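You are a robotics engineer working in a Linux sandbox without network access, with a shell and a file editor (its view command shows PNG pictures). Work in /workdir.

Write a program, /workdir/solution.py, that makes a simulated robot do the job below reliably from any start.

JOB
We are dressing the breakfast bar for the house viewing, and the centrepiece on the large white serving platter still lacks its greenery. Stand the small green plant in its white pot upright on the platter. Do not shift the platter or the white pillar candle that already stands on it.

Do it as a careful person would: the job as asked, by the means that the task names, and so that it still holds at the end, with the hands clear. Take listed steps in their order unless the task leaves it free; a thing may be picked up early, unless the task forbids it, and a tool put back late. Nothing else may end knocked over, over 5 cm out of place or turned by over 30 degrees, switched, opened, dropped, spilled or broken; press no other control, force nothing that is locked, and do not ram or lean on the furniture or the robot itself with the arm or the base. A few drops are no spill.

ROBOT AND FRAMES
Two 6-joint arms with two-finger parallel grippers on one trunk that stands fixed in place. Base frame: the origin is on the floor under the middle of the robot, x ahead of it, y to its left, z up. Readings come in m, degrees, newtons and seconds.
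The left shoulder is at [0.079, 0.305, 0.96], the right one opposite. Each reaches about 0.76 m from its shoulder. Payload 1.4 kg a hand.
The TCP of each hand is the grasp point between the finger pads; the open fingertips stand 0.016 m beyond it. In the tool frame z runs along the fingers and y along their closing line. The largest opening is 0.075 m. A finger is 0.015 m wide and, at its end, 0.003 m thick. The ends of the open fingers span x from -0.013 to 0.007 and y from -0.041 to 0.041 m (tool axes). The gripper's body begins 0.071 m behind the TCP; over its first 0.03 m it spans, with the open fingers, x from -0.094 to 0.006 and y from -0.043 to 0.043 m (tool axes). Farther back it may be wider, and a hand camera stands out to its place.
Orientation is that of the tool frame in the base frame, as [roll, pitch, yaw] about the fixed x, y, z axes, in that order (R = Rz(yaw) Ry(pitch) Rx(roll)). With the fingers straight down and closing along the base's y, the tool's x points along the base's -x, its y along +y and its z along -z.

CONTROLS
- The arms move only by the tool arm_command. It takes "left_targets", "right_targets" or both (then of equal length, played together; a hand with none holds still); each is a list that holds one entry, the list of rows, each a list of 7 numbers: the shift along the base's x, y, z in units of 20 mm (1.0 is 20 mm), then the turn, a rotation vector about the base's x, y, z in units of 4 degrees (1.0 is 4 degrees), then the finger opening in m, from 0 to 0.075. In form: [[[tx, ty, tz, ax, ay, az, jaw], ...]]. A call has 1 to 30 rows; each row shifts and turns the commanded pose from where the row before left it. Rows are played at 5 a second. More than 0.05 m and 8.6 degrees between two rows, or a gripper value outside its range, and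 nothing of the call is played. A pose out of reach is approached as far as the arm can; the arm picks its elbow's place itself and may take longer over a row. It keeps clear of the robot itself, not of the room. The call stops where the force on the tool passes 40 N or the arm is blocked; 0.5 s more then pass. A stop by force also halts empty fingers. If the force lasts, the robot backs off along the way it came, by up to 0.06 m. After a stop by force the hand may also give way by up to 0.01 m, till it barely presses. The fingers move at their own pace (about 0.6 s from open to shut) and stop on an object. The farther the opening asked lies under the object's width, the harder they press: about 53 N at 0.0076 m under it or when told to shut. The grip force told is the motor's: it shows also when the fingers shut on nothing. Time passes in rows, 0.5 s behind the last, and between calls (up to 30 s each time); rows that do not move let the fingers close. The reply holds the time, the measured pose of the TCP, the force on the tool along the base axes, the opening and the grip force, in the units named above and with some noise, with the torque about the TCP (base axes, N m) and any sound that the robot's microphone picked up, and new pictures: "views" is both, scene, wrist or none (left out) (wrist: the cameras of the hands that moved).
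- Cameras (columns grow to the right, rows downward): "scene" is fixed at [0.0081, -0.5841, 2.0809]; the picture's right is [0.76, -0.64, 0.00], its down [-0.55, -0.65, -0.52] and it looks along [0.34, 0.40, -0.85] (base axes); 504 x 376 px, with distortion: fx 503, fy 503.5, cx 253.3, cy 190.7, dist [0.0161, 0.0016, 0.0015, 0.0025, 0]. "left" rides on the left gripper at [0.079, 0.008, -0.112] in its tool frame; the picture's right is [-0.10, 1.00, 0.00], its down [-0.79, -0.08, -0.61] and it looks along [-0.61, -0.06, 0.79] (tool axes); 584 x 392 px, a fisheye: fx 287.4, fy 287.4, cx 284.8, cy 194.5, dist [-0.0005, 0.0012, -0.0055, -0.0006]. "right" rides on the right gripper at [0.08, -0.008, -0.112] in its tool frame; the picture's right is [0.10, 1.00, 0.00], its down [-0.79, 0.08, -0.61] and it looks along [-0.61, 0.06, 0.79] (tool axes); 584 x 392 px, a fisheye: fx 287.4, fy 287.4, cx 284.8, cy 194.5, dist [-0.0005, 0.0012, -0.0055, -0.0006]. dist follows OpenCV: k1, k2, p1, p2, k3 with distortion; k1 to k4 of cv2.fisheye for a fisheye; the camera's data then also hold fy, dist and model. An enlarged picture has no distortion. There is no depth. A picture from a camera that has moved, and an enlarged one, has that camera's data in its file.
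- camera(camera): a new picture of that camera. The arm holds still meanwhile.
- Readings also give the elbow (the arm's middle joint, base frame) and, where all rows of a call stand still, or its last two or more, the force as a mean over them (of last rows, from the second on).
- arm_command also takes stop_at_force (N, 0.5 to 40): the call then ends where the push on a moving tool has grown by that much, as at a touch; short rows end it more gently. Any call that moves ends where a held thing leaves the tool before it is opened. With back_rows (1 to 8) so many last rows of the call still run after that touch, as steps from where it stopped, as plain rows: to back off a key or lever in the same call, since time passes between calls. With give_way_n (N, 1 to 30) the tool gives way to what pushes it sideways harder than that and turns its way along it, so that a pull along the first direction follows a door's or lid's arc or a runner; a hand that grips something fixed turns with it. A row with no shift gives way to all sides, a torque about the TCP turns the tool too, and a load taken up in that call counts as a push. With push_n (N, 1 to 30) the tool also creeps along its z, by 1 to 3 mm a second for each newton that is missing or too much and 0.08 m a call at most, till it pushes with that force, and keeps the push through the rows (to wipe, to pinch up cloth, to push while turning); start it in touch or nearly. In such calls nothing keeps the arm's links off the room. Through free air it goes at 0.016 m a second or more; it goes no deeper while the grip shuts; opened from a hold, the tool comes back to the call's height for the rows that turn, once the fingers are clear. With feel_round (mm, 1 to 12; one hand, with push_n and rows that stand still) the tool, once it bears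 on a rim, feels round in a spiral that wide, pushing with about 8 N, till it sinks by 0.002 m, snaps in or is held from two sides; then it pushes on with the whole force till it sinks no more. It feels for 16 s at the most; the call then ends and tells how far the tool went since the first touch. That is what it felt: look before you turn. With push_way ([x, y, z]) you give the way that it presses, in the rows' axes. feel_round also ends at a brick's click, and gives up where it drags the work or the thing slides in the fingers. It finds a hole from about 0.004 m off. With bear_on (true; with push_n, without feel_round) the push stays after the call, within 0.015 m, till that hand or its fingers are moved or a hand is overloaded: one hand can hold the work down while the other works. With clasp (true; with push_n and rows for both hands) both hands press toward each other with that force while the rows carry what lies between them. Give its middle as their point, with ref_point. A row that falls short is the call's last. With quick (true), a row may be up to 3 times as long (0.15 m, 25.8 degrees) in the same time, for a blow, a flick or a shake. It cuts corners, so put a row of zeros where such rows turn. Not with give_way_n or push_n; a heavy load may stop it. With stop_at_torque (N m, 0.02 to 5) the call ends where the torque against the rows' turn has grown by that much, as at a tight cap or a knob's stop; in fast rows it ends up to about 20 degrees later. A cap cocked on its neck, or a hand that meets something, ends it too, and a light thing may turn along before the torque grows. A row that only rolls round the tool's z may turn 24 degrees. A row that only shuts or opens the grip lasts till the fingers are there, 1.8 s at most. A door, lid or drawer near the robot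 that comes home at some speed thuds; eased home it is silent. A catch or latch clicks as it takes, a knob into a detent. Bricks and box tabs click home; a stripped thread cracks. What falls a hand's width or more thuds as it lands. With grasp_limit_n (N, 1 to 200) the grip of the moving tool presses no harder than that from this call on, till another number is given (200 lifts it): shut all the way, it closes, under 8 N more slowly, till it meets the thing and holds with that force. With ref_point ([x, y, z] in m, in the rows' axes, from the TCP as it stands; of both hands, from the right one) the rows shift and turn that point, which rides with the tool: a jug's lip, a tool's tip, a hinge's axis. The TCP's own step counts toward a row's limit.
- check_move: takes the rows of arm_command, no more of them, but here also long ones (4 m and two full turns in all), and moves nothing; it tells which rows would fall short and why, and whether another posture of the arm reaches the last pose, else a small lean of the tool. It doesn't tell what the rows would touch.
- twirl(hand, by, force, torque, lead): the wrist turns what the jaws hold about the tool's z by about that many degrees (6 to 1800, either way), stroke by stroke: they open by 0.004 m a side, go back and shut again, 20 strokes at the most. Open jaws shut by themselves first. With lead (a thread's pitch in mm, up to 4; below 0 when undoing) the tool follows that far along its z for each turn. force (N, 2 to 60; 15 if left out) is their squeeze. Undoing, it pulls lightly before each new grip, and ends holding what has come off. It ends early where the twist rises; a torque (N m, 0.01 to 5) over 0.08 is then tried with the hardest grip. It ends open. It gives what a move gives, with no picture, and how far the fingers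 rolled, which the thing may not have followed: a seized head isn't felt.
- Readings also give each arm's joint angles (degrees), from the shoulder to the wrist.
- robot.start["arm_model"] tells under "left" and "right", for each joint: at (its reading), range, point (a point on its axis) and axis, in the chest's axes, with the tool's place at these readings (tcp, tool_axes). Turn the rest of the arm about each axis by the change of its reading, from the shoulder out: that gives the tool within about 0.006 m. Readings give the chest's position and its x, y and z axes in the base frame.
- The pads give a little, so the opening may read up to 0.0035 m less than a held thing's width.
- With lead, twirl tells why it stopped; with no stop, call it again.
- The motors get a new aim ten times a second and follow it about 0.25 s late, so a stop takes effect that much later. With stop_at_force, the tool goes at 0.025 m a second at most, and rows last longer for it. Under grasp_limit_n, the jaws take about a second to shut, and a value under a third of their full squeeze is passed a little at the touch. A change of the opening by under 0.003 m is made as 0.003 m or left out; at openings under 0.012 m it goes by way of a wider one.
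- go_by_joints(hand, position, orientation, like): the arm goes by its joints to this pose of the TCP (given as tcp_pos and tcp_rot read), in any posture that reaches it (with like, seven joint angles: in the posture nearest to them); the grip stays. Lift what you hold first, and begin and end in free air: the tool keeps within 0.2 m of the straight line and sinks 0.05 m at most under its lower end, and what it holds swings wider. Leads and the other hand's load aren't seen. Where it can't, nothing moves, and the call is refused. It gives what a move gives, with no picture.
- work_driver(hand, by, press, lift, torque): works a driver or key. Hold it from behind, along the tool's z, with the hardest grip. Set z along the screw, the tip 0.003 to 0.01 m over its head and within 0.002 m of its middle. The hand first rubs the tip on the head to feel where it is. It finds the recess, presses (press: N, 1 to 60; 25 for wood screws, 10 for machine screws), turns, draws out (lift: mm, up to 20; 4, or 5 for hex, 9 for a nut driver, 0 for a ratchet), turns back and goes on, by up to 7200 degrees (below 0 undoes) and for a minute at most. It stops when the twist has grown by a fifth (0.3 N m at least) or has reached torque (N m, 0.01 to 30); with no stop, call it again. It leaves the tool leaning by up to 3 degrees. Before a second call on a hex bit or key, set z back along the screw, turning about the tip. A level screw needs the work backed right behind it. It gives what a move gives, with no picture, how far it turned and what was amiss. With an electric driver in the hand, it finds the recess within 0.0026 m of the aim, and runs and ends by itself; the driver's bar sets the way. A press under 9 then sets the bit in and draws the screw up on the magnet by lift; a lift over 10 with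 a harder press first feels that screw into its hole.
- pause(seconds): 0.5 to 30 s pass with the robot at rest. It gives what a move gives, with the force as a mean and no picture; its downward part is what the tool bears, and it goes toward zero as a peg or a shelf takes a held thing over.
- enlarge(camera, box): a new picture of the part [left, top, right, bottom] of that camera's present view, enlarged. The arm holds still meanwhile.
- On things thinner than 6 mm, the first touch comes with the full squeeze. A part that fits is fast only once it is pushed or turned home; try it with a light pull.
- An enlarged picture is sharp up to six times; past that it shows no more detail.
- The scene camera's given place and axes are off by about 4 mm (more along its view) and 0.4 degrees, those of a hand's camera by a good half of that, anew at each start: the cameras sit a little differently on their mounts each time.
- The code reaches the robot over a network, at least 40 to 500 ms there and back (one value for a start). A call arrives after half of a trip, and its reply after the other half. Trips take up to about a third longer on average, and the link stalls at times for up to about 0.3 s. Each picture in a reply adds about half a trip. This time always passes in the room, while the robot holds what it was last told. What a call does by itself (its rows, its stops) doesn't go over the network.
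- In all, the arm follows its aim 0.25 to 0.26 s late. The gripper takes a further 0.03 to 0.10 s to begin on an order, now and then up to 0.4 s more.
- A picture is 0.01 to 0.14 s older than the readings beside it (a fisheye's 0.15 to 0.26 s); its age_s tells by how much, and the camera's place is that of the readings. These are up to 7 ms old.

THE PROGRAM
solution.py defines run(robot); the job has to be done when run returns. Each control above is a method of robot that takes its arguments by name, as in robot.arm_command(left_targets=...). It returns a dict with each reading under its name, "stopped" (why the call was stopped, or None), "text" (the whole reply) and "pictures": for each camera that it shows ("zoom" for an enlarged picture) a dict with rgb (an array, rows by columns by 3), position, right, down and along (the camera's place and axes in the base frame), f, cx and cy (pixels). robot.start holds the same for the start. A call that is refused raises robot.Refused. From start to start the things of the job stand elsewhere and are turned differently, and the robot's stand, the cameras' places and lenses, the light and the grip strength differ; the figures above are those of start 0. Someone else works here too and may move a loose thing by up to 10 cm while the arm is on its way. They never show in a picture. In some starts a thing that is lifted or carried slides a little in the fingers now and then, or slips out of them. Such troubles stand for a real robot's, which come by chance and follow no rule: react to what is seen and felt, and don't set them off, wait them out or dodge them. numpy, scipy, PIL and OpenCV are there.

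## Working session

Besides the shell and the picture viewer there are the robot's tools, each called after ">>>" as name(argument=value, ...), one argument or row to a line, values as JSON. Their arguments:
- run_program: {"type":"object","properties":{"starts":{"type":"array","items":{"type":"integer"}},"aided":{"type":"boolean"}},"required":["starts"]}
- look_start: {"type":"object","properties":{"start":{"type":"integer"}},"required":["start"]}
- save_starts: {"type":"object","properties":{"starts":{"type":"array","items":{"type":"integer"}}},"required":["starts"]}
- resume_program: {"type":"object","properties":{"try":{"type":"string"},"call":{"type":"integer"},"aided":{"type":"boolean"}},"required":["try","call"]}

Start 0 reads:
clock: 0.0
left_tcp_pos: [0.2949, 0.3764, 0.8845]
left_tcp_rot: [-179.9, 0.7, 179.3]
left_force: [0.1, 0.8, 0.1]
left_ft_torque: [0.01, -0.01, -0.02]
left_finger_gap: 0.075
left_grasp_force: 0.0
left_joint angles: [-15.4, 7.2, 0.0, 119.0, 53.1, 89.7, -16.1]
left_elbow: [0.1111, 0.3138, 1.222]
right_tcp_pos: [0.2937, -0.376, 0.8843]
right_tcp_rot: [179.8, 0.4, -179.5]
right_force: [-0.3, 0.5, -0.1]
right_ft_torque: [0.0, -0.05, 0.01]
right_finger_gap: 0.075
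right_grasp_force: 0.0
right_joint angles: [-15.4, 7.3, 0.0, 119.0, 53.3, 89.7, -15.9]
right_elbow: [0.1121, -0.3139, 1.2219]
chest position: [0.0001, -0.0, 0.9601]
chest axes: [[1.0, 0.0, 0.0], [0.0, 1.0, 0.0], [0.0, 0.0, 1.0]]
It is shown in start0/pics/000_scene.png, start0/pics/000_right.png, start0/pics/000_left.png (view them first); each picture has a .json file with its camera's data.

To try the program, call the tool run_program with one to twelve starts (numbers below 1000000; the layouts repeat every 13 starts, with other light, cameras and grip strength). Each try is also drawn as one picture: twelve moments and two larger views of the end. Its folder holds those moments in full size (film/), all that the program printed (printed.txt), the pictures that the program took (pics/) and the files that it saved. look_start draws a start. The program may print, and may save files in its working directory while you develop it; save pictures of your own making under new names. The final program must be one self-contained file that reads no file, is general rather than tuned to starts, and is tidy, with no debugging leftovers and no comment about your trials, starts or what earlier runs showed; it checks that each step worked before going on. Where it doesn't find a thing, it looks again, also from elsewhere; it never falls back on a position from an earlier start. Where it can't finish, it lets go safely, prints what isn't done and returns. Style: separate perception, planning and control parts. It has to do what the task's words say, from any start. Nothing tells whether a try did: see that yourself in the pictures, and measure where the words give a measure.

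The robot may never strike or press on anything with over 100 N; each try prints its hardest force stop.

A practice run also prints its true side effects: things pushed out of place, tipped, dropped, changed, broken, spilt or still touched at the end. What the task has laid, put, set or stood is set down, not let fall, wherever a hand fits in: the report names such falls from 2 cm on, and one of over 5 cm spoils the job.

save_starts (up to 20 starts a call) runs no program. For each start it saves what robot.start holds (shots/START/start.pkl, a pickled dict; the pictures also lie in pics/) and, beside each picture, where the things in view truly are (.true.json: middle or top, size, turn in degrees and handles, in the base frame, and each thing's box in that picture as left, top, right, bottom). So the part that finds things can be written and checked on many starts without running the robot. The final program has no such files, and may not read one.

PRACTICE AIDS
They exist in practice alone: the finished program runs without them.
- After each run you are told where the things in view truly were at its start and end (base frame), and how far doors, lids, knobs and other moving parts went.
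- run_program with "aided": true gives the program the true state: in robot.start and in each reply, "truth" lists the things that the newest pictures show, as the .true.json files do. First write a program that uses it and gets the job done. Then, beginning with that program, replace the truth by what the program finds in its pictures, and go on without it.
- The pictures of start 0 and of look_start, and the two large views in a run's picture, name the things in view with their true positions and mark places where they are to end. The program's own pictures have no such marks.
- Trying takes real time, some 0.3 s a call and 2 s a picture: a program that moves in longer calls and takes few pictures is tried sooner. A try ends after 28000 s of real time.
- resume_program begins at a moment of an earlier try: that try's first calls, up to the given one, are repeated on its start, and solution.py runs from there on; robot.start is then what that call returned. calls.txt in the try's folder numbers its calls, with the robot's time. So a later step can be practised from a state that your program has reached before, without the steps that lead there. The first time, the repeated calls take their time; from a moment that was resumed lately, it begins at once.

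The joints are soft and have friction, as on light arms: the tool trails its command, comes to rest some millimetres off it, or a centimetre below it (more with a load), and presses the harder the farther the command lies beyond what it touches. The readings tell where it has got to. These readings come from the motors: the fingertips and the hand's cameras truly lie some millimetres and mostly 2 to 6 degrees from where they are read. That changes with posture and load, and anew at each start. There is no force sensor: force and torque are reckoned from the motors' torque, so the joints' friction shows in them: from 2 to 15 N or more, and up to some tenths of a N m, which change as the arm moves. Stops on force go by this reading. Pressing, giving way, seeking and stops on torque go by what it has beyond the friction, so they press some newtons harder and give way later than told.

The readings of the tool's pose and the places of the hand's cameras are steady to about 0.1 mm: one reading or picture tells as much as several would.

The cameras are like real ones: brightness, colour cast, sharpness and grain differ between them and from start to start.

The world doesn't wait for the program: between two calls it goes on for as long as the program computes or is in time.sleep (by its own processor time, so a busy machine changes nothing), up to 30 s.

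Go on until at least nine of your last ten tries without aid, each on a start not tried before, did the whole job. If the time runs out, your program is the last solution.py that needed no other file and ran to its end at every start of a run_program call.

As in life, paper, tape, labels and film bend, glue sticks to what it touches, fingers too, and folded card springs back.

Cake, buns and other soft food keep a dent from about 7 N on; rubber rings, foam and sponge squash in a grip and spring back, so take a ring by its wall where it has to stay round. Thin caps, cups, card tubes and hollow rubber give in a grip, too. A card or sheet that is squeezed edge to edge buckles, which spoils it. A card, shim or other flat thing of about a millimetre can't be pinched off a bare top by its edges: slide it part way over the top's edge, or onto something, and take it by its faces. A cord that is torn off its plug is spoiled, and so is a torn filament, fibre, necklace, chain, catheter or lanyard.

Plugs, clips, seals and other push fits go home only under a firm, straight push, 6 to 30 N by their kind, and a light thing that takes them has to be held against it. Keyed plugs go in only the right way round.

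```bash
cd /workdir; ls -laR . | head -50; cat start0/pics/*.json; nproc; python3 -V
```

```text
.:
total 16
drwxr-xr-x  4 agent agent 4096 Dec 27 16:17 .
drwxr-xr-x 22 root  root  4096 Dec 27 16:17 ..
drwxr-xr-x  2 agent agent 4096 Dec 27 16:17 pics
drwxr-xr-x  3 agent agent 4096 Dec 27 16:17 start0

./pics:
total 8
drwxr-xr-x 2 agent agent 4096 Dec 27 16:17 .
drwxr-xr-x 4 agent agent 4096 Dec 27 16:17 ..

./start0:
total 12
drwxr-xr-x 3 agent agent 4096 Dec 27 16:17 .
drwxr-xr-x 4 agent agent 4096 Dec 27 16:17 ..
drwxr-xr-x 2 agent agent 4096 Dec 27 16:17 pics

./start0/pics:
total 908
drwxr-xr-x 2 agent agent   4096 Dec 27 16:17 .
drwxr-xr-x 3 agent agent   4096 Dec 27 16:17 ..
-rw-r--r-- 1 agent agent    274 Jan  1  1970 000_left.json
-rw-r--r-- 1 agent agent 317031 Jan  1  1970 000_left.png
-rw-r--r-- 1 agent agent    277 Jan  1  1970 000_right.json
-rw-r--r-- 1 agent agent 292770 Jan  1  1970 000_right.png
-rw-r--r-- 1 agent agent    276 Jan  1  1970 000_scene.json
-rw-r--r-- 1 agent agent 292769 Jan  1  1970 000_scene.png
{"position": [0.214, 0.3857, 0.9947], "right": [0.1086, 0.9941, 0.0015], "down": [0.7783, -0.086, 0.6219], "along": [0.6184, -0.0663, -0.783], "f": 287.4, "cx": 284.8, "cy": 194.5, "fy": 287.4, "dist": [-0.0005, 0.0012, -0.0055, -0.0006], "model": "fisheye", "age_s": 0.219}{"position": [0.2126, -0.3846, 0.9955], "right": [-0.1077, 0.9942, 0.0042], "down": [0.7817, 0.0821, 0.6182], "along": [0.6144, 0.0699, -0.7859], "f": 287.4, "cx": 284.8, "cy": 194.5, "fy": 287.4, "dist": [-0.0005, 0.0012, -0.0055, -0.0006], "model": "fisheye", "age_s": 0.248}{"position": [0.0081, -0.5841, 2.0809], "right": [0.7648, -0.6443, 0.0], "down": [-0.5487, -0.6513, -0.5242], "along": [0.3377, 0.4009, -0.8516], "f": 503.0, "cx": 253.3, "cy": 190.7, "fy": 503.5, "dist":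 [0.0161, 0.0016, 0.0015, 0.0025, 0], "model": "radial", "age_s": 0.122}2
Python 3.13.15
```

View /workdir/start0/pics/000_scene.png

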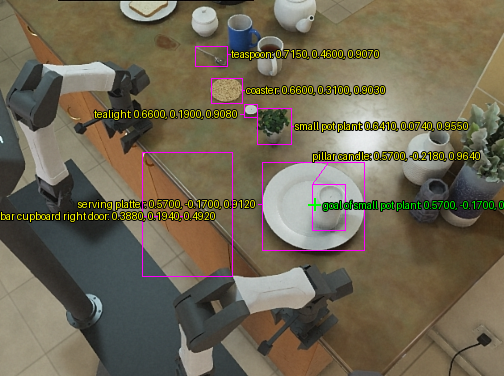

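View /workdir/start0/pics/000_right.png

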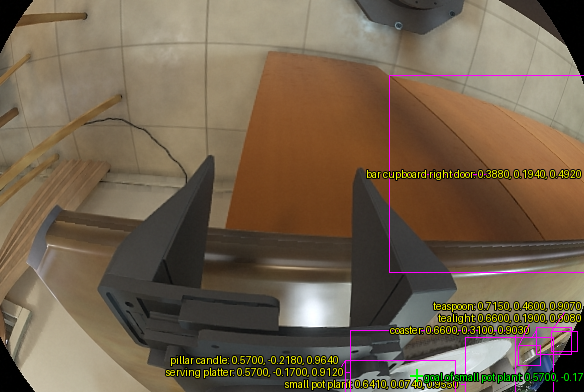

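View /workdir/start0/pics/000_left.png

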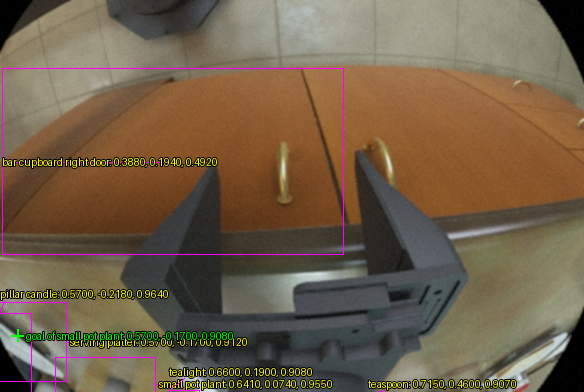

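>>> save_starts(
  starts=[0,1,2,3,4,5,6,7,8,9,10,11,12,13,14,15,16,17,18,19],
)

```text
shots/0: start.pkl, pics/000_scene.true.json, pics/000_right.true.json, pics/000_left.true.json
shots/1: start.pkl, pics/000_scene.true.json, pics/000_right.true.json, pics/000_left.true.json
shots/2: start.pkl, pics/000_scene.true.json, pics/000_right.true.json, pics/000_left.true.json
shots/3: start.pkl, pics/000_scene.true.json, pics/000_right.true.json, pics/000_left.true.json
shots/4: start.pkl, pics/000_scene.true.json, pics/000_right.true.json, pics/000_left.true.json
shots/5: start.pkl, pics/000_scene.true.json, pics/000_right.true.json, pics/000_left.true.json
shots/6: start.pkl, pics/000_scene.true.json, pics/000_right.true.json, pics/000_left.true.json
shots/7: start.pkl, pics/000_scene.true.json, pics/000_right.true.json, pics/000_left.true.json
shots/8: start.pkl, pics/000_scene.true.json, pics/000_right.true.json, pics/000_left.true.json
shots/9: start.pkl, pics/000_scene.true.json, pics/000_right.true.json, pics/000_left.true.json
shots/10: start.pkl, pics/000_scene.true.json, pics/000_right.true.json, pics/000_left.true.json
shots/11: start.pkl, pics/000_scene.true.json, pics/000_right.true.json, pics/000_left.true.json
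shots/12: start.pkl, pics/000_scene.true.json, pics/000_right.true.json, pics/000_left.true.json
shots/13: start.pkl, pics/000_scene.true.json, pics/000_right.true.json, pics/000_left.true.json
shots/14: start.pkl, pics/000_scene.true.json, pics/000_right.true.json, pics/000_left.true.json
shots/15: start.pkl, pics/000_scene.true.json, pics/000_right.true.json, pics/000_left.true.json
shots/16: start.pkl, pics/000_scene.true.json, pics/000_right.true.json, pics/000_left.true.json
shots/17: start.pkl, pics/000_scene.true.json, pics/000_right.true.json, pics/000_left.true.json
shots/18: start.pkl, pics/000_scene.true.json, pics/000_right.true.json, pics/000_left.true.json
shots/19: start.pkl, pics/000_scene.true.json, pics/000_right.true.json, pics/000_left.true.json
```

```bash
cd /workdir; ls shots/0 shots/0/pics; cat shots/0/pics/000_scene.true.json; echo; python3 -c "
import pickle
s=pickle.load(open('shots/0/start.pkl','rb'))
for k,v in s.items():
    if k=='pictures':
        for c,p in v.items(): print(c,{a:(b if a!='rgb' else b.shape) for a,b in p.items()})
    else: print(repr(k),v)
"; pip list 2>/dev/null
```

```text
shots/0:
pics
start.pkl

shots/0/pics:
000_left.json
000_left.png
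000_left.true.json
000_right.json
000_right.png
000_right.true.json
000_scene.json
000_scene.png
000_scene.true.json
{"time_s": 0.0, "things": [{"name": "small pot plant", "centre": [0.641, 0.074, 0.955], "size": [0.102, 0.092, 0.11], "yaw": 164.0, "tilt": 0, "foot_top_z": [0.9, 1.01], "box": [257, 108, 291, 144]}, {"name": "serving platter", "centre": [0.57, -0.17, 0.912], "size": [0.27, 0.27, 0.024], "yaw": -90.0, "tilt": 0, "foot_top_z": [0.9, 0.924], "box": [262, 162, 364, 250]}, {"name": "pillar candle", "centre": [0.57, -0.218, 0.964], "size": [0.068, 0.068, 0.119], "yaw": -90.0, "tilt": 0, "foot_top_z": [0.905, 1.024], "box": [312, 184, 345, 230]}, {"name": "coaster", "centre": [0.66, 0.31, 0.903], "size": [0.1, 0.1, 0.006], "yaw": -90.0, "tilt": 0, "foot_top_z": [0.9, 0.906], "box": [211, 78, 242, 103]}, {"name": "tealight", "centre": [0.66, 0.19, 0.908], "size": [0.038, 0.038, 0.017], "yaw": -90.0, "tilt": 0, "foot_top_z": [0.9, 0.917], "box": [244, 104, 257, 117]}, {"name": "teaspoon", "centre": [0.715, 0.46, 0.907], "size": [0.14, 0.029, 0.014], "yaw": -82.0, "tilt": 0, "foot_top_z": [0.9, 0.914], "handles": [[0.712, 0.479, 0.907]], "box": [195, 46, 227, 66]}, {"name": "bar cupboard right door", "centre": [0.388, 0.194, 0.492], "handles": [[0.355, 0.367, 0.74]], "moves": "turns", "axis": [0.0, 0.0, 1.0], "pivot": [0.38, -0.029, 0.12], "now": 0.0, "shut_open": [0.0, 92.0], "box": [142, 152, 232, 276]}]}
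'stopped' None
'text' clock: 0.0
left_tcp_pos: [0.2949, 0.3764, 0.8845]
left_tcp_rot: [-179.9, 0.7, 179.3]
left_force: [0.1, 0.8, 0.1]
left_ft_torque: [0.01, -0.01, -0.02]
left_finger_gap: 0.075
left_grasp_force: 0.0
left_joint angles: [-15.4, 7.2, 0.0, 119.0, 53.1, 89.7, -16.1]
left_elbow: [0.1111, 0.3138, 1.222]
right_tcp_pos: [0.2937, -0.376, 0.8843]
right_tcp_rot: [179.8, 0.4, -179.5]
right_force: [-0.3, 0.5, -0.1]
right_ft_torque: [0.0, -0.05, 0.01]
right_finger_gap: 0.075
right_grasp_force: 0.0
right_joint angles: [-15.4, 7.3, 0.0, 119.0, 53.3, 89.7, -15.9]
right_elbow: [0.1121, -0.3139, 1.2219]
chest position: [0.0001, -0.0, 0.9601]
chest axes: [[1.0, 0.0, 0.0], [0.0, 1.0, 0.0], [0.0, 0.0, 1.0]]
'clock' 0.0
'left_tcp_pos' [0.2949, 0.3764, 0.8845]
'left_tcp_rot' [-179.9, 0.7, 179.3]
'left_force' [0.1, 0.8, 0.1]
'left_ft_torque' [0.01, -0.01, -0.02]
'left_finger_gap' 0.075
'left_grasp_force' 0.0
'left_joint angles' [-15.4, 7.2, 0.0, 119.0, 53.1, 89.7, -16.1]
'left_elbow' [0.1111, 0.3138, 1.222]
'right_tcp_pos' [0.2937, -0.376, 0.8843]
'right_tcp_rot' [179.8, 0.4, -179.5]
'right_force' [-0.3, 0.5, -0.1]
'right_ft_torque' [0.0, -0.05, 0.01]
'right_finger_gap' 0.075
'right_grasp_force' 0.0
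'right_joint angles' [-15.4, 7.3, 0.0, 119.0, 53.3, 89.7, -15.9]
'right_elbow' [0.1121, -0.3139, 1.2219]
'chest position' [0.0001, -0.0, 0.9601]
'chest axes' [[1.0, 0.0, 0.0], [0.0, 1.0, 0.0], [0.0, 0.0, 1.0]]
scene {'position': array([ 0.0081, -0.5841,  2.0809]), 'right': array([ 0.7648, -0.6443,  0.    ]), 'down': array([-0.5487, -0.6513, -0.5242]), 'along': array([ 0.3377,  0.4009, -0.8516]), 'f': 503.0, 'cx': 253.3, 'cy': 190.7, 'fy': 503.5, 'dist': array([0.0161, 0.0016, 0.0015, 0.0025, 0.    ]), 'model': 'radial', 'age_s': 0.122, 'rgb': (376, 504, 3)}
right {'position': array([ 0.2126, -0.3846,  0.9955]), 'right': array([-0.1077,  0.9942,  0.0042]), 'down': array([0.7817, 0.0821, 0.6182]), 'along': array([ 0.6144,  0.0699, -0.7859]), 'f': 287.4, 'cx': 284.8, 'cy': 194.5, 'fy': 287.4, 'dist': array([-0.0005,  0.0012, -0.0055, -0.0006]), 'model': 'fisheye', 'age_s': 0.248, 'rgb': (392, 584, 3)}
left {'position': array([0.214 , 0.3857, 0.9947]), 'right': array([0.1086, 0.9941, 0.0015]), 'down': array([ 0.7783, -0.086 ,  0.6219]), 'along': array([ 0.6184, -0.0663, -0.783 ]), 'f': 287.4, 'cx': 284.8, 'cy': 194.5, 'fy': 287.4, 'dist': array([-0.0005,  0.0012, -0.0055, -0.0006]), 'model': 'fisheye', 'age_s': 0.219, 'rgb': (392, 584, 3)}
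'arm_model' {'left': {'at': [-15.38, 7.23, 0.0, 119.04, 53.09, 89.74, -16.08], 'range': [[-148.0, 173.0], [-88.0, 118.0], [0.0, 0.0], [2.0, 175.0], [-88.0, 88.0], [2.0, 178.0], [-118.0, 118.0]], 'point': [[0.06, 0.3, -0.0409], [0.0793, 0.3053, 0.0], [0.0793, 0.3053, 0.0], [0.1113, 0.3141, 0.2619], [0.336, 0.3759, 0.1653], [0.3749, 0.3866, 0.0918], [0.3372, 0.3761, 0.056]], 'axis': [[0.0, 0.0, -1.0], [-0.2653, 0.9642, 0.0], [0.0, 0.0, 0.0], [-0.2653, 0.9642, 0.0], [-0.2653, 0.9642, 0.0], [0.9641, 0.2653, 0.0112], [-0.012, 0.0014, 0.9999]], 'slides': [False, False, False, False, False, False, False], 'tcp': [0.2948, 0.3765, -0.0755], 'tool_axes': [[-0.9999, 0.0121, -0.012], [0.0121, 0.9999, -0.0013], [0.012, -0.0014, -0.9999]]}, 'right': {'at': [-15.42, 7.34, 0.0, 119.03, 53.31, 89.7, -15.95], 'range': [[-148.0, 173.0], [-88.0, 118.0], [0.0, 0.0], [2.0, 175.0], [-88.0, 88.0], [2.0, 178.0], [-118.0, 118.0]], 'point': [[0.06, -0.3, -0.0409], [0.0793, -0.3053, 0.0], [0.0793, -0.3053, 0.0], [0.1118, -0.3143, 0.2618], [0.3363, -0.3762, 0.1649], [0.3747, -0.3868, 0.0911], [0.3369, -0.3762, 0.0556]], 'axis': [[0.0, 0.0, 1.0], [0.2659, 0.964, 0.0], [0.0, 0.0, 0.0], [0.2659, 0.964, 0.0], [0.2659, 0.964, 0.0], [-0.964, 0.2659, -0.0057], [0.0069, 0.0035, -1.0]], 'slides': [False, False, False, False, False, False, False], 'tcp': [0.2938, -0.3761, -0.0757], 'tool_axes': [[-0.9999, -0.0092, -0.0069], [-0.0092, 1.0, 0.0035], [0.0069, 0.0035, -1.0]]}}
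```

```bash
cd /workdir; mkdir -p dev; cat > dev/mont.py <<'E'
import pickle,sys,numpy as np,cv2
ids=[int(a) for a in sys.argv[2:]]
ims=[]
for i in ids:
    s=pickle.load(open(f'shots/{i}/start.pkl','rb'))
    im=np.ascontiguousarray(s['pictures']['scene']['rgb'][:,:,::-1])
    cv2.putText(im,str(i),(5,20),0,0.7,(0,255,255),2)
    ims.append(im)
while len(ims)%3: ims.append(ims[0]*0)
cv2.imwrite(sys.argv[1],np.vstack([np.hstack(ims[i:i+3]) for i in range(0,len(ims),3)]))
E
python3 dev/mont.py dev/m0.png 0 1 2 3 4 5 6 7 8; python3 dev/mont.py dev/m1.png 9 10 11 12 13 14 15 16 17
```

```text
(no output)
```

View /workdir/dev/m0.png

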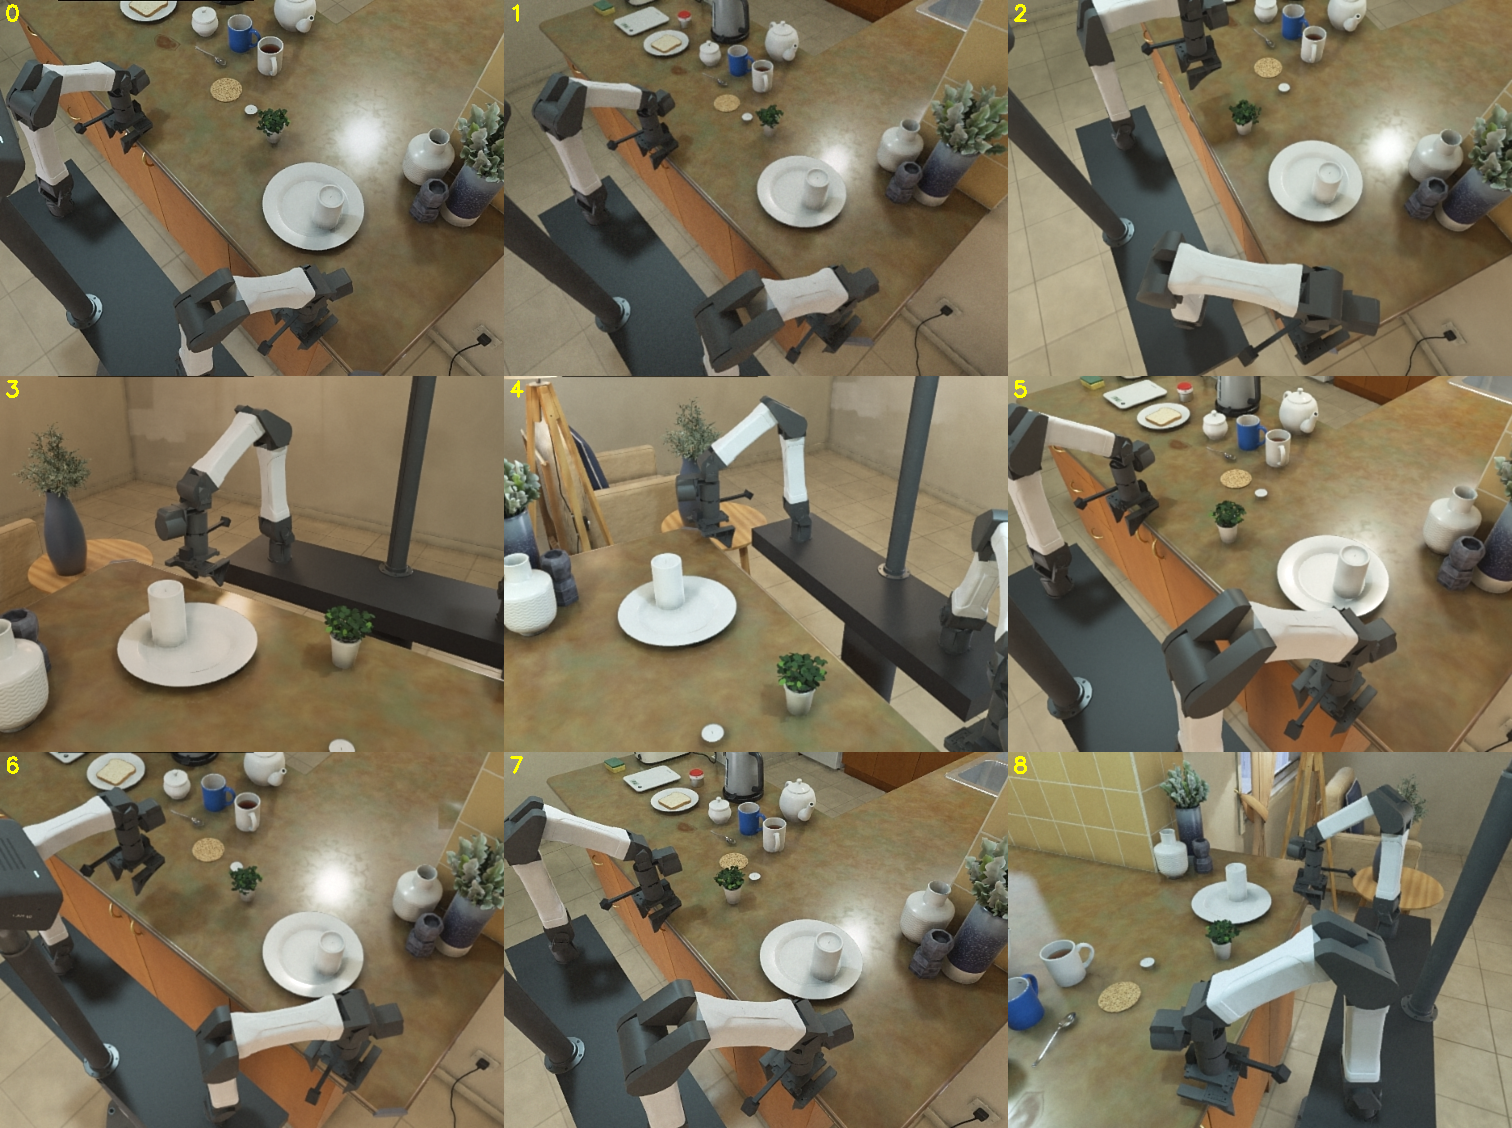

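View /workdir/dev/m1.png

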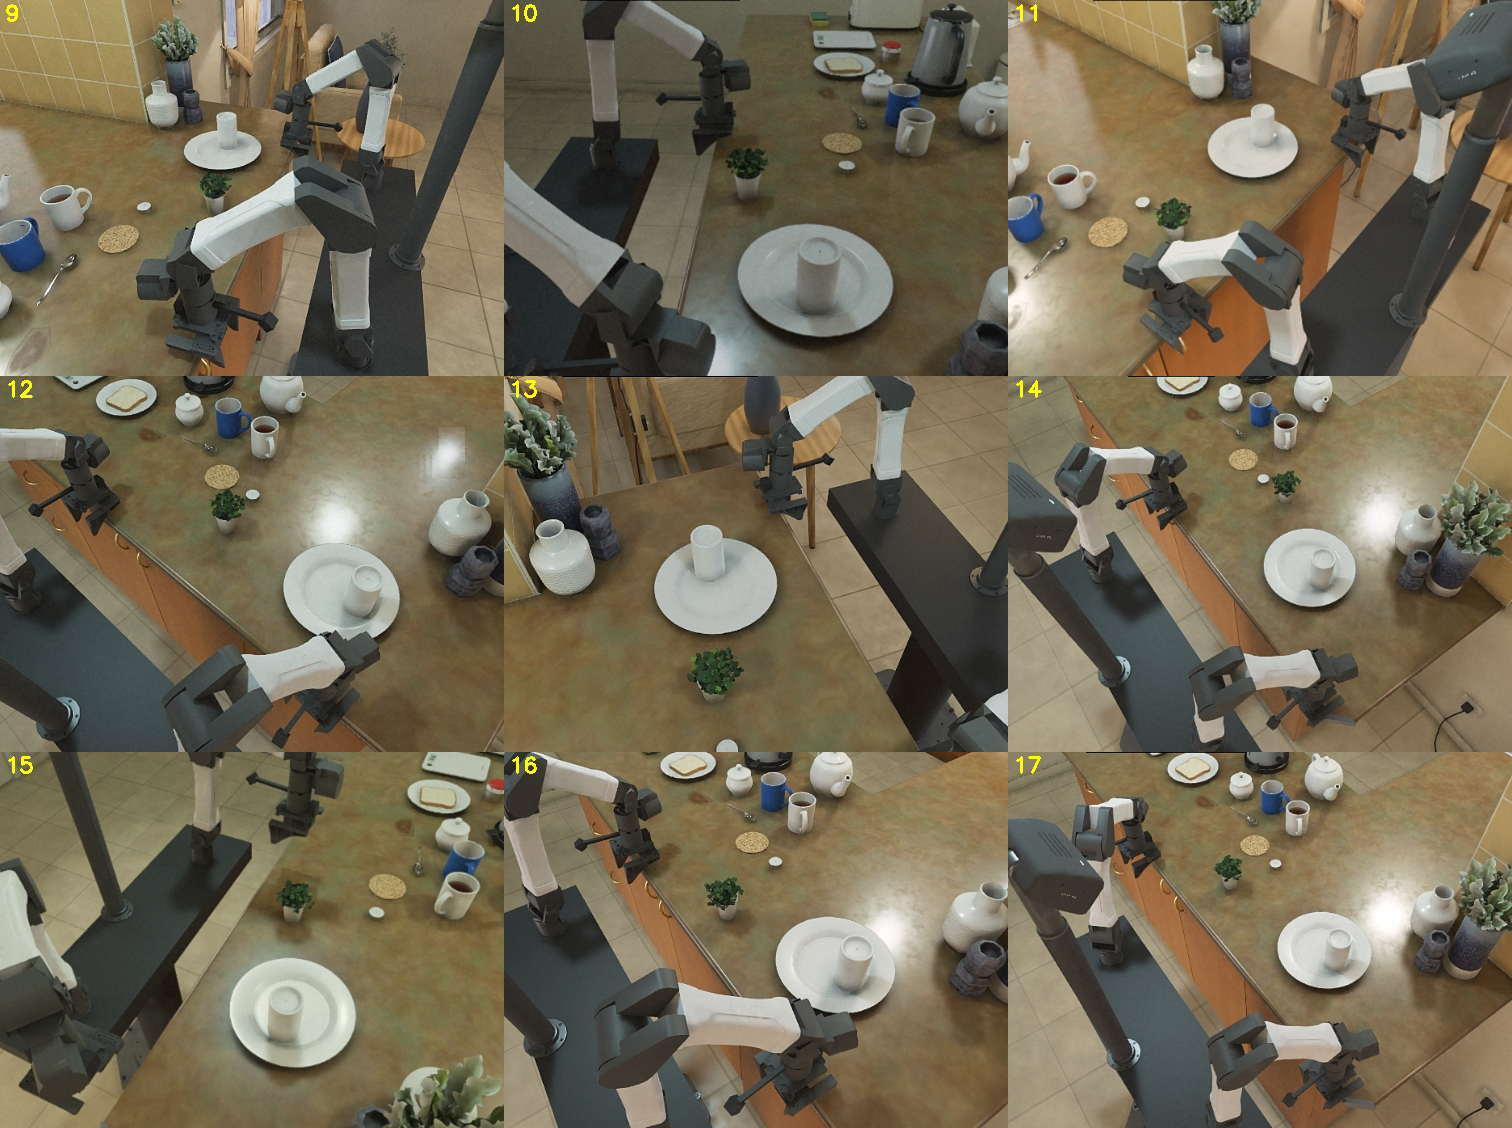

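```bash
cd /workdir; python3 -c "
import json,pickle
for i in range(20):
    t=json.load(open(f'shots/{i}/pics/000_scene.true.json'))
    s=pickle.load(open(f'shots/{i}/start.pkl','rb'))
    print(i, 'cam',s['pictures']['scene']['position'], s['left_tcp_pos'], s['right_tcp_pos'],s['chest position'])
    for th in t['things']:
        if 'door' in th['name']: continue
        print('    ',th['name'],th['centre'],th.get('size'),th.get('yaw'),th.get('foot_top_z'))
"
```

```text
0 cam [ 0.0081 -0.5841  2.0809] [0.2949, 0.3764, 0.8845] [0.2937, -0.376, 0.8843] [0.0001, -0.0, 0.9601]
     small pot plant [0.641, 0.074, 0.955] [0.102, 0.092, 0.11] 164.0 [0.9, 1.01]
     serving platter [0.57, -0.17, 0.912] [0.27, 0.27, 0.024] -90.0 [0.9, 0.924]
     pillar candle [0.57, -0.218, 0.964] [0.068, 0.068, 0.119] -90.0 [0.905, 1.024]
     coaster [0.66, 0.31, 0.903] [0.1, 0.1, 0.006] -90.0 [0.9, 0.906]
     tealight [0.66, 0.19, 0.908] [0.038, 0.038, 0.017] -90.0 [0.9, 0.917]
     teaspoon [0.715, 0.46, 0.907] [0.14, 0.029, 0.014] -82.0 [0.9, 0.914]
1 cam [ 0.0665 -0.4435  1.7499] [0.293, 0.3787, 0.8847] [0.2925, -0.3781, 0.8846] [0.0, -0.0002, 0.9599]
     small pot plant [0.669, 0.183, 0.955] [0.102, 0.092, 0.11] -171.0 [0.9, 1.01]
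     serving platter [0.57, -0.07, 0.912] [0.27, 0.27, 0.024] -90.0 [0.9, 0.924]
     pillar candle [0.57, -0.118, 0.964] [0.068, 0.068, 0.119] -90.0 [0.905, 1.024]
     coaster [0.66, 0.41, 0.903] [0.1, 0.1, 0.006] -90.0 [0.9, 0.906]
     tealight [0.66, 0.29, 0.908] [0.038, 0.038, 0.017] -90.0 [0.9, 0.917]
2 cam [ 0.1498 -0.5236  1.7919] [0.3064, 0.3022, 1.0329] [0.2366, -0.463, 1.034] [-0.0, -0.0, 0.96]
     small pot plant [0.42, 0.138, 0.955] [0.102, 0.092, 0.11] -64.0 [0.9, 1.01]
     serving platter [0.52, -0.12, 0.912] [0.27, 0.27, 0.024] -90.0 [0.9, 0.924]
     pillar candle [0.52, -0.168, 0.964] [0.068, 0.068, 0.119] -90.0 [0.905, 1.024]
     tealight [0.61, 0.24, 0.908] [0.038, 0.038, 0.017] -90.0 [0.9, 0.917]
     coaster [0.61, 0.36, 0.903] [0.1, 0.1, 0.006] -90.0 [0.9, 0.906]
     teaspoon [0.665, 0.51, 0.907] [0.14, 0.029, 0.014] -82.0 [0.9, 0.914]
3 cam [1.1853 0.3167 1.5035] [0.2935, 0.3775, 0.8846] [0.2918, -0.3777, 0.8842] [-0.0001, 0.0002, 0.96]
     small pot plant [0.443, 0.053, 0.955] [0.102, 0.092, 0.11] -173.0 [0.9, 1.01]
     serving platter [0.57, -0.22, 0.912] [0.27, 0.27, 0.024] -90.0 [0.9, 0.924]
     pillar candle [0.57, -0.268, 0.964] [0.068, 0.068, 0.119] -90.0 [0.905, 1.024]
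     coaster [0.66, 0.26, 0.903] [0.1, 0.1, 0.006] -90.0 [0.9, 0.906]
     teaspoon [0.715, 0.41, 0.907] [0.14, 0.029, 0.014] -82.0 [0.9, 0.914]
     tealight [0.66, 0.14, 0.908] [0.038, 0.038, 0.017] -90.0 [0.9, 0.917]
4 cam [0.8984 0.8338 1.6106] [0.272, 0.576, 0.8877] [0.2933, -0.376, 0.8842] [0.0001, -0.0002, 0.96]
     small pot plant [0.488, 0.301, 0.955] [0.102, 0.092, 0.11] -138.0 [0.9, 1.01]
     serving platter [0.57, -0.07, 0.912] [0.27, 0.27, 0.024] -90.0 [0.9, 0.924]
     pillar candle [0.57, -0.118, 0.964] [0.068, 0.068, 0.119] -90.0 [0.905, 1.024]
     coaster [0.66, 0.41, 0.903] [0.1, 0.1, 0.006] -90.0 [0.9, 0.906]
5 cam [ 0.0134 -0.5327  1.6453] [0.2925, 0.3779, 0.8848] [0.2927, -0.377, 0.8844] [-0.0001, -0.0001, 0.9601]
     small pot plant [0.479, 0.115, 0.955] [0.102, 0.092, 0.11] 0.0 [0.9, 1.01]
     serving platter [0.57, -0.17, 0.912] [0.27, 0.27, 0.024] -90.0 [0.9, 0.924]
     pillar candle [0.57, -0.218, 0.964] [0.068, 0.068, 0.119] -90.0 [0.905, 1.024]
     coaster [0.66, 0.31, 0.903] [0.1, 0.1, 0.006] -90.0 [0.9, 0.906]
     tealight [0.66, 0.19, 0.908] [0.038, 0.038, 0.017] -90.0 [0.9, 0.917]
     teaspoon [0.715, 0.46, 0.907] [0.14, 0.029, 0.014] -82.0 [0.9, 0.914]
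6 cam [-0.1102 -0.5629  2.0694] [0.2993, 0.2456, 1.0335] [0.2361, -0.4626, 1.0344] [-0.0002, -0.0, 0.9601]
     small pot plant [0.548, 0.048, 0.955] [0.102, 0.092, 0.11] 170.0 [0.9, 1.01]
     serving platter [0.52, -0.22, 0.912] [0.27, 0.27, 0.024] -90.0 [0.9, 0.924]
     pillar candle [0.52, -0.268, 0.964] [0.068, 0.068, 0.119] -90.0 [0.905, 1.024]
     coaster [0.61, 0.26, 0.903] [0.1, 0.1, 0.006] -90.0 [0.9, 0.906]
     tealight [0.61, 0.14, 0.908] [0.038, 0.038, 0.017] -90.0 [0.9, 0.917]
     teaspoon [0.665, 0.41, 0.907] [0.14, 0.029, 0.014] -82.0 [0.9, 0.914]
7 cam [ 0.0934 -0.5556  1.6634] [0.298, 0.2467, 0.8892] [0.2913, -0.3776, 0.8844] [0.0, 0.0001, 0.96]
     small pot plant [0.547, 0.161, 0.955] [0.102, 0.092, 0.11] 84.0 [0.9, 1.01]
     serving platter [0.57, -0.17, 0.912] [0.27, 0.27, 0.024] -90.0 [0.9, 0.924]
     pillar candle [0.57, -0.218, 0.964] [0.068, 0.068, 0.119] -90.0 [0.905, 1.024]
     tealight [0.66, 0.19, 0.908] [0.038, 0.038, 0.017] -90.0 [0.9, 0.917]
     coaster [0.66, 0.31, 0.903] [0.1, 0.1, 0.006] -90.0 [0.9, 0.906]
8 cam [0.1242 0.6883 1.5446] [0.2929, 0.3768, 0.8844] [0.2924, -0.3778, 0.8843] [-0.0, -0.0, 0.96]
     small pot plant [0.481, 0.025, 0.955] [0.102, 0.092, 0.11] -147.0 [0.9, 1.01]
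     serving platter [0.57, -0.22, 0.912] [0.27, 0.27, 0.024] -90.0 [0.9, 0.924]
     pillar candle [0.57, -0.268, 0.964] [0.068, 0.068, 0.119] -90.0 [0.905, 1.024]
     coaster [0.66, 0.26, 0.903] [0.1, 0.1, 0.006] -90.0 [0.9, 0.906]
     teaspoon [0.715, 0.41, 0.907] [0.14, 0.029, 0.014] -82.0 [0.9, 0.914]
     tealight [0.66, 0.14, 0.908] [0.038, 0.038, 0.017] -90.0 [0.9, 0.917]
9 cam [0.1321 0.7116 1.5389] [0.2941, 0.3786, 0.885] [0.2902, -0.3762, 0.8845] [0.0001, 0.0, 0.9599]
     small pot plant [0.472, 0.019, 0.955] [0.102, 0.092, 0.11] -92.0 [0.9, 1.01]
     serving platter [0.57, -0.27, 0.912] [0.27, 0.27, 0.024] -90.0 [0.9, 0.924]
     pillar candle [0.57, -0.318, 0.964] [0.068, 0.068, 0.119] -90.0 [0.905, 1.024]
     coaster [0.66, 0.21, 0.903] [0.1, 0.1, 0.006] -90.0 [0.9, 0.906]
     teaspoon [0.715, 0.36, 0.907] [0.14, 0.029, 0.014] -82.0 [0.9, 0.914]
10 cam [ 0.5067 -0.7517  1.5548] [0.2923, 0.3762, 0.8844] [0.293, -0.3762, 0.8842] [-0.0, 0.0001, 0.9599]
     small pot plant [0.433, 0.135, 0.955] [0.102, 0.092, 0.11] 95.0 [0.9, 1.01]
     serving platter [0.57, -0.12, 0.912] [0.27, 0.27, 0.024] -90.0 [0.9, 0.924]
     pillar candle [0.57, -0.168, 0.964] [0.068, 0.068, 0.119] -90.0 [0.905, 1.024]
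     coaster [0.66, 0.36, 0.903] [0.1, 0.1, 0.006] -90.0 [0.9, 0.906]
     tealight [0.66, 0.24, 0.908] [0.038, 0.038, 0.017] -90.0 [0.9, 0.917]
     teaspoon [0.715, 0.51, 0.907] [0.14, 0.029, 0.014] -82.0 [0.9, 0.914]
11 cam [-0.1561  0.6858  1.9142] [0.2927, 0.3781, 0.8853] [0.2936, -0.3787, 0.8847] [-0.0002, 0.0002, 0.96]
     small pot plant [0.515, 0.202, 0.955] [0.102, 0.092, 0.11] -106.0 [0.9, 1.01]
     serving platter [0.57, -0.17, 0.912] [0.27, 0.27, 0.024] -90.0 [0.9, 0.924]
     pillar candle [0.57, -0.218, 0.964] [0.068, 0.068, 0.119] -90.0 [0.905, 1.024]
     coaster [0.66, 0.31, 0.903] [0.1, 0.1, 0.006] -90.0 [0.9, 0.906]
     tealight [0.66, 0.19, 0.908] [0.038, 0.038, 0.017] -90.0 [0.9, 0.917]
     teaspoon [0.715, 0.46, 0.907] [0.14, 0.029, 0.014] -82.0 [0.9, 0.914]
12 cam [ 0.0608 -0.4536  1.7624] [0.2924, 0.3774, 0.8842] [0.2931, -0.3763, 0.8841] [0.0, -0.0001, 0.96]
     small pot plant [0.542, 0.068, 0.955] [0.102, 0.092, 0.11] -18.0 [0.9, 1.01]
     serving platter [0.57, -0.27, 0.912] [0.27, 0.27, 0.024] -90.0 [0.9, 0.924]
     pillar candle [0.57, -0.318, 0.964] [0.068, 0.068, 0.119] -90.0 [0.905, 1.024]
     coaster [0.66, 0.21, 0.903] [0.1, 0.1, 0.006] -90.0 [0.9, 0.906]
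     teaspoon [0.715, 0.36, 0.907] [0.14, 0.029, 0.014] -82.0 [0.9, 0.914]
13 cam [0.7288 0.5174 1.7914] [0.2941, 0.3779, 0.8845] [0.2938, -0.376, 0.8844] [-0.0001, -0.0001, 0.96]
     small pot plant [0.641, 0.074, 0.955] [0.102, 0.092, 0.11] 164.0 [0.9, 1.01]
     serving platter [0.57, -0.17, 0.912] [0.27, 0.27, 0.024] -90.0 [0.9, 0.924]
     pillar candle [0.57, -0.218, 0.964] [0.068, 0.068, 0.119] -90.0 [0.905, 1.024]
     coaster [0.66, 0.31, 0.903] [0.1, 0.1, 0.006] -90.0 [0.9, 0.906]
     tealight [0.66, 0.19, 0.908] [0.038, 0.038, 0.017] -90.0 [0.9, 0.917]
     teaspoon [0.715, 0.46, 0.907] [0.14, 0.029, 0.014] -82.0 [0.9, 0.914]
14 cam [ 0.0391 -0.5907  2.0978] [0.2928, 0.3787, 0.8844] [0.2928, -0.3785, 0.8841] [0.0, 0.0001, 0.9598]
     small pot plant [0.669, 0.183, 0.955] [0.102, 0.092, 0.11] -171.0 [0.9, 1.01]
     serving platter [0.57, -0.07, 0.912] [0.27, 0.27, 0.024] -90.0 [0.9, 0.924]
     pillar candle [0.57, -0.118, 0.964] [0.068, 0.068, 0.119] -90.0 [0.905, 1.024]
     coaster [0.66, 0.41, 0.903] [0.1, 0.1, 0.006] -90.0 [0.9, 0.906]
     tealight [0.66, 0.29, 0.908] [0.038, 0.038, 0.017] -90.0 [0.9, 0.917]
15 cam [ 0.6598 -0.6066  1.7356] [0.3065, 0.3025, 1.033] [0.2377, -0.461, 1.0339] [-0.0, -0.0001, 0.96]
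     small pot plant [0.42, 0.138, 0.955] [0.102, 0.092, 0.11] -64.0 [0.9, 1.01]
     serving platter [0.52, -0.12, 0.912] [0.27, 0.27, 0.024] -90.0 [0.9, 0.924]
     pillar candle [0.52, -0.168, 0.964] [0.068, 0.068, 0.119] -90.0 [0.905, 1.024]
     tealight [0.61, 0.24, 0.908] [0.038, 0.038, 0.017] -90.0 [0.9, 0.917]
     coaster [0.61, 0.36, 0.903] [0.1, 0.1, 0.006] -90.0 [0.9, 0.906]
     teaspoon [0.665, 0.51, 0.907] [0.14, 0.029, 0.014] -82.0 [0.9, 0.914]
16 cam [ 0.1153 -0.5832  1.6805] [0.2937, 0.3781, 0.8847] [0.2917, -0.3778, 0.8842] [-0.0001, 0.0001, 0.9598]
     small pot plant [0.443, 0.053, 0.955] [0.102, 0.092, 0.11] -173.0 [0.9, 1.01]
     serving platter [0.57, -0.22, 0.912] [0.27, 0.27, 0.024] -90.0 [0.9, 0.924]
     pillar candle [0.57, -0.268, 0.964] [0.068, 0.068, 0.119] -90.0 [0.905, 1.024]
     coaster [0.66, 0.26, 0.903] [0.1, 0.1, 0.006] -90.0 [0.9, 0.906]
     teaspoon [0.715, 0.41, 0.907] [0.14, 0.029, 0.014] -82.0 [0.9, 0.914]
     tealight [0.66, 0.14, 0.908] [0.038, 0.038, 0.017] -90.0 [0.9, 0.917]
17 cam [-0.0521 -0.6378  2.0737] [0.2727, 0.5741, 0.8888] [0.2932, -0.3759, 0.8842] [-0.0001, -0.0001, 0.96]
     small pot plant [0.488, 0.301, 0.955] [0.102, 0.092, 0.11] -138.0 [0.9, 1.01]
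     serving platter [0.57, -0.07, 0.912] [0.27, 0.27, 0.024] -90.0 [0.9, 0.924]
     pillar candle [0.57, -0.118, 0.964] [0.068, 0.068, 0.119] -90.0 [0.905, 1.024]
     coaster [0.66, 0.41, 0.903] [0.1, 0.1, 0.006] -90.0 [0.9, 0.906]
18 cam [0.1766 0.5839 1.6963] [0.2935, 0.376, 0.8848] [0.2924, -0.3765, 0.8844] [0.0001, 0.0, 0.96]
     small pot plant [0.479, 0.115, 0.955] [0.102, 0.092, 0.11] 0.0 [0.9, 1.01]
     serving platter [0.57, -0.17, 0.912] [0.27, 0.27, 0.024] -90.0 [0.9, 0.924]
     pillar candle [0.57, -0.218, 0.964] [0.068, 0.068, 0.119] -90.0 [0.905, 1.024]
     coaster [0.66, 0.31, 0.903] [0.1, 0.1, 0.006] -90.0 [0.9, 0.906]
     tealight [0.66, 0.19, 0.908] [0.038, 0.038, 0.017] -90.0 [0.9, 0.917]
     teaspoon [0.715, 0.46, 0.907] [0.14, 0.029, 0.014] -82.0 [0.9, 0.914]
19 cam [1.3457 0.3837 1.7979] [0.3062, 0.3005, 1.0337] [0.2363, -0.4622, 1.0344] [0.0001, -0.0001, 0.9599]
     small pot plant [0.548, 0.048, 0.955] [0.102, 0.092, 0.11] 170.0 [0.9, 1.01]
     serving platter [0.52, -0.22, 0.912] [0.27, 0.27, 0.024] -90.0 [0.9, 0.924]
     pillar candle [0.52, -0.268, 0.964] [0.068, 0.068, 0.119] -90.0 [0.905, 1.024]
     coaster [0.61, 0.26, 0.903] [0.1, 0.1, 0.006] -90.0 [0.9, 0.906]
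     tealight [0.61, 0.14, 0.908] [0.038, 0.038, 0.017] -90.0 [0.9, 0.917]
     teaspoon [0.665, 0.41, 0.907] [0.14, 0.029, 0.014] -82.0 [0.9, 0.914]
```

```bash
cd /workdir; cat > solution.py <<'E'
import numpy as np, cv2
def proj(p,P):
    d=np.asarray(P,float)-p['position']
    return p['cx']+p['f']*d@p['right']/(d@p['along']), p['cy']+p['f']*d@p['down']/(d@p['along'])
def run(robot):
    s=robot.start; p=s['pictures']['scene']
    tr=s['truth']
    print(type(tr), tr if not isinstance(tr,list) else tr[:2])
    if isinstance(tr,dict): tr=tr.get('things') or tr.get('scene')
    for t in tr:
        if t['name'] in('small pot plant','serving platter'):
            u,v=proj(p,t['centre']); h=42 if 'plant' in t['name'] else 85
            r=robot.enlarge(camera='scene',box=[int(max(0,u-h)),int(max(0,v-h)),int(min(504,u+h)),int(min(376,v+h))])
            z=r['pictures']['zoom']; print({k:(v if k!='rgb' else v.shape) for k,v in z.items()}, r['clock'])
    for hand in('left','right'):
        u,v=proj(p,np.array(s[hand+'_tcp_pos'])+[0,0,.07]); h=65
        if 0<u<504 and 0<v<376:
            r=robot.enlarge(camera='scene',box=[int(max(0,u-h)),int(max(0,v-h)),int(min(504,u+h)),int(min(376,v+h))])
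    print(r['text'])
E
```

```text
(no output)
```

>>> run_program(
  starts=[3,10],
  aided=true,
)

```text
start 3: the program crashed; ended at 1 s after 1 calls; force stops 0; side effects: none; picture: runs/002_start3/film.png
truly, at the start (base frame, m): small pot plant middle [0.443, 0.053, 0.955], turned -173.0 degrees; serving platter middle [0.57, -0.22, 0.912], turned -90.0 degrees; pillar candle middle [0.57, -0.268, 0.964], turned -90.0 degrees; coaster middle [0.66, 0.26, 0.903], turned -90.0 degrees; teaspoon middle [0.715, 0.41, 0.907], turned -82.0 degrees; tealight middle [0.66, 0.14, 0.908], turned -90.0 degrees
truly, at the end (base frame, m): small pot plant middle [0.443, 0.053, 0.955], turned -173.0 degrees; serving platter middle [0.57, -0.22, 0.912], turned -90.0 degrees; pillar candle middle [0.57, -0.268, 0.964], turned -90.0 degrees; coaster middle [0.66, 0.26, 0.903], turned -90.0 degrees; teaspoon middle [0.715, 0.41, 0.907], turned -82.0 degrees; tealight middle [0.66, 0.14, 0.908], turned -90.0 degrees
<class 'list'> [{'name': 'small pot plant', 'centre': [0.443, 0.053, 0.955], 'size': [0.102, 0.092, 0.11], 'yaw': -173.0, 'tilt': 0, 'foot_top_z': [0.9, 1.01]}, {'name': 'serving platter', 'centre': [0.57, -0.22, 0.912], 'size': [0.27, 0.27, 0.024], 'yaw': -90.0, 'tilt': 0, 'foot_top_z': [0.9, 0.924]}]
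Traceback (most recent call last):
  File "solution.py", line 14, in run
    z=r['pictures']['zoom']; print({k:(v if k!='rgb' else v.shape) for k,v in z.items()}, r['clock'])
                                                                                          ~^^^^^^^^^
KeyError: 'clock'

start 10: the program crashed; ended at 1 s after 1 calls; force stops 0; side effects: none; picture: runs/002_start10/film.png
truly, at the start (base frame, m): small pot plant middle [0.433, 0.135, 0.955], turned 95.0 degrees; serving platter middle [0.57, -0.12, 0.912], turned -90.0 degrees; pillar candle middle [0.57, -0.168, 0.964], turned -90.0 degrees; coaster middle [0.66, 0.36, 0.903], turned -90.0 degrees; tealight middle [0.66, 0.24, 0.908], turned -90.0 degrees; bar cupboard right door middle [0.388, 0.244, 0.492], turned to 0.0 degrees (shut 0.0, open 92.0); teaspoon middle [0.715, 0.51, 0.907], turned -82.0 degrees
truly, at the end (base frame, m): small pot plant middle [0.433, 0.135, 0.955], turned 95.0 degrees; serving platter middle [0.57, -0.12, 0.912], turned -90.0 degrees; pillar candle middle [0.57, -0.168, 0.964], turned -90.0 degrees; coaster middle [0.66, 0.36, 0.903], turned -90.0 degrees; tealight middle [0.66, 0.24, 0.908], turned -90.0 degrees; bar cupboard right door middle [0.388, 0.244, 0.492], turned to 0.0 degrees (shut 0.0, open 92.0); teaspoon middle [0.715, 0.51, 0.907], turned -82.0 degrees
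truly, parts that move: bar cupboard right door turns from 0 (shut) to 92 (open) degrees: 0 at the start, 0 to 0 on the way, 0 at the end
<class 'list'> [{'name': 'small pot plant', 'centre': [0.433, 0.135, 0.955], 'size': [0.102, 0.092, 0.11], 'yaw': 95.0, 'tilt': 0, 'foot_top_z': [0.9, 1.01]}, {'name': 'serving platter', 'centre': [0.57, -0.12, 0.912], 'size': [0.27, 0.27, 0.024], 'yaw': -90.0, 'tilt': 0, 'foot_top_z': [0.9, 0.924]}]
Traceback (most recent call last):
  File "solution.py", line 14, in run
    z=r['pictures']['zoom']; print({k:(v if k!='rgb' else v.shape) for k,v in z.items()}, r['clock'])
                                                                                          ~^^^^^^^^^
KeyError: 'clock'
```

```bash
cd /workdir; sed -i "s/, r\['clock'\])/, list(r))/" solution.py; ls -R runs/002_start3 | head -40
```

```text
runs/002_start3:
calls.txt
film
film.png
pics
printed.txt
solution.py

runs/002_start3/film:
00_0s.png
01_0s.png
02_0s.png
03_0s.png
04_0s.png
05_0s.png
06_1s.png
07_1s.png
08_1s.png
09_1s.png
10_1s.png
11_1s.png

runs/002_start3/pics:
000_left.json
000_left.png
000_right.json
000_right.png
000_scene.json
000_scene.png
001_zoom.json
001_zoom.png
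```

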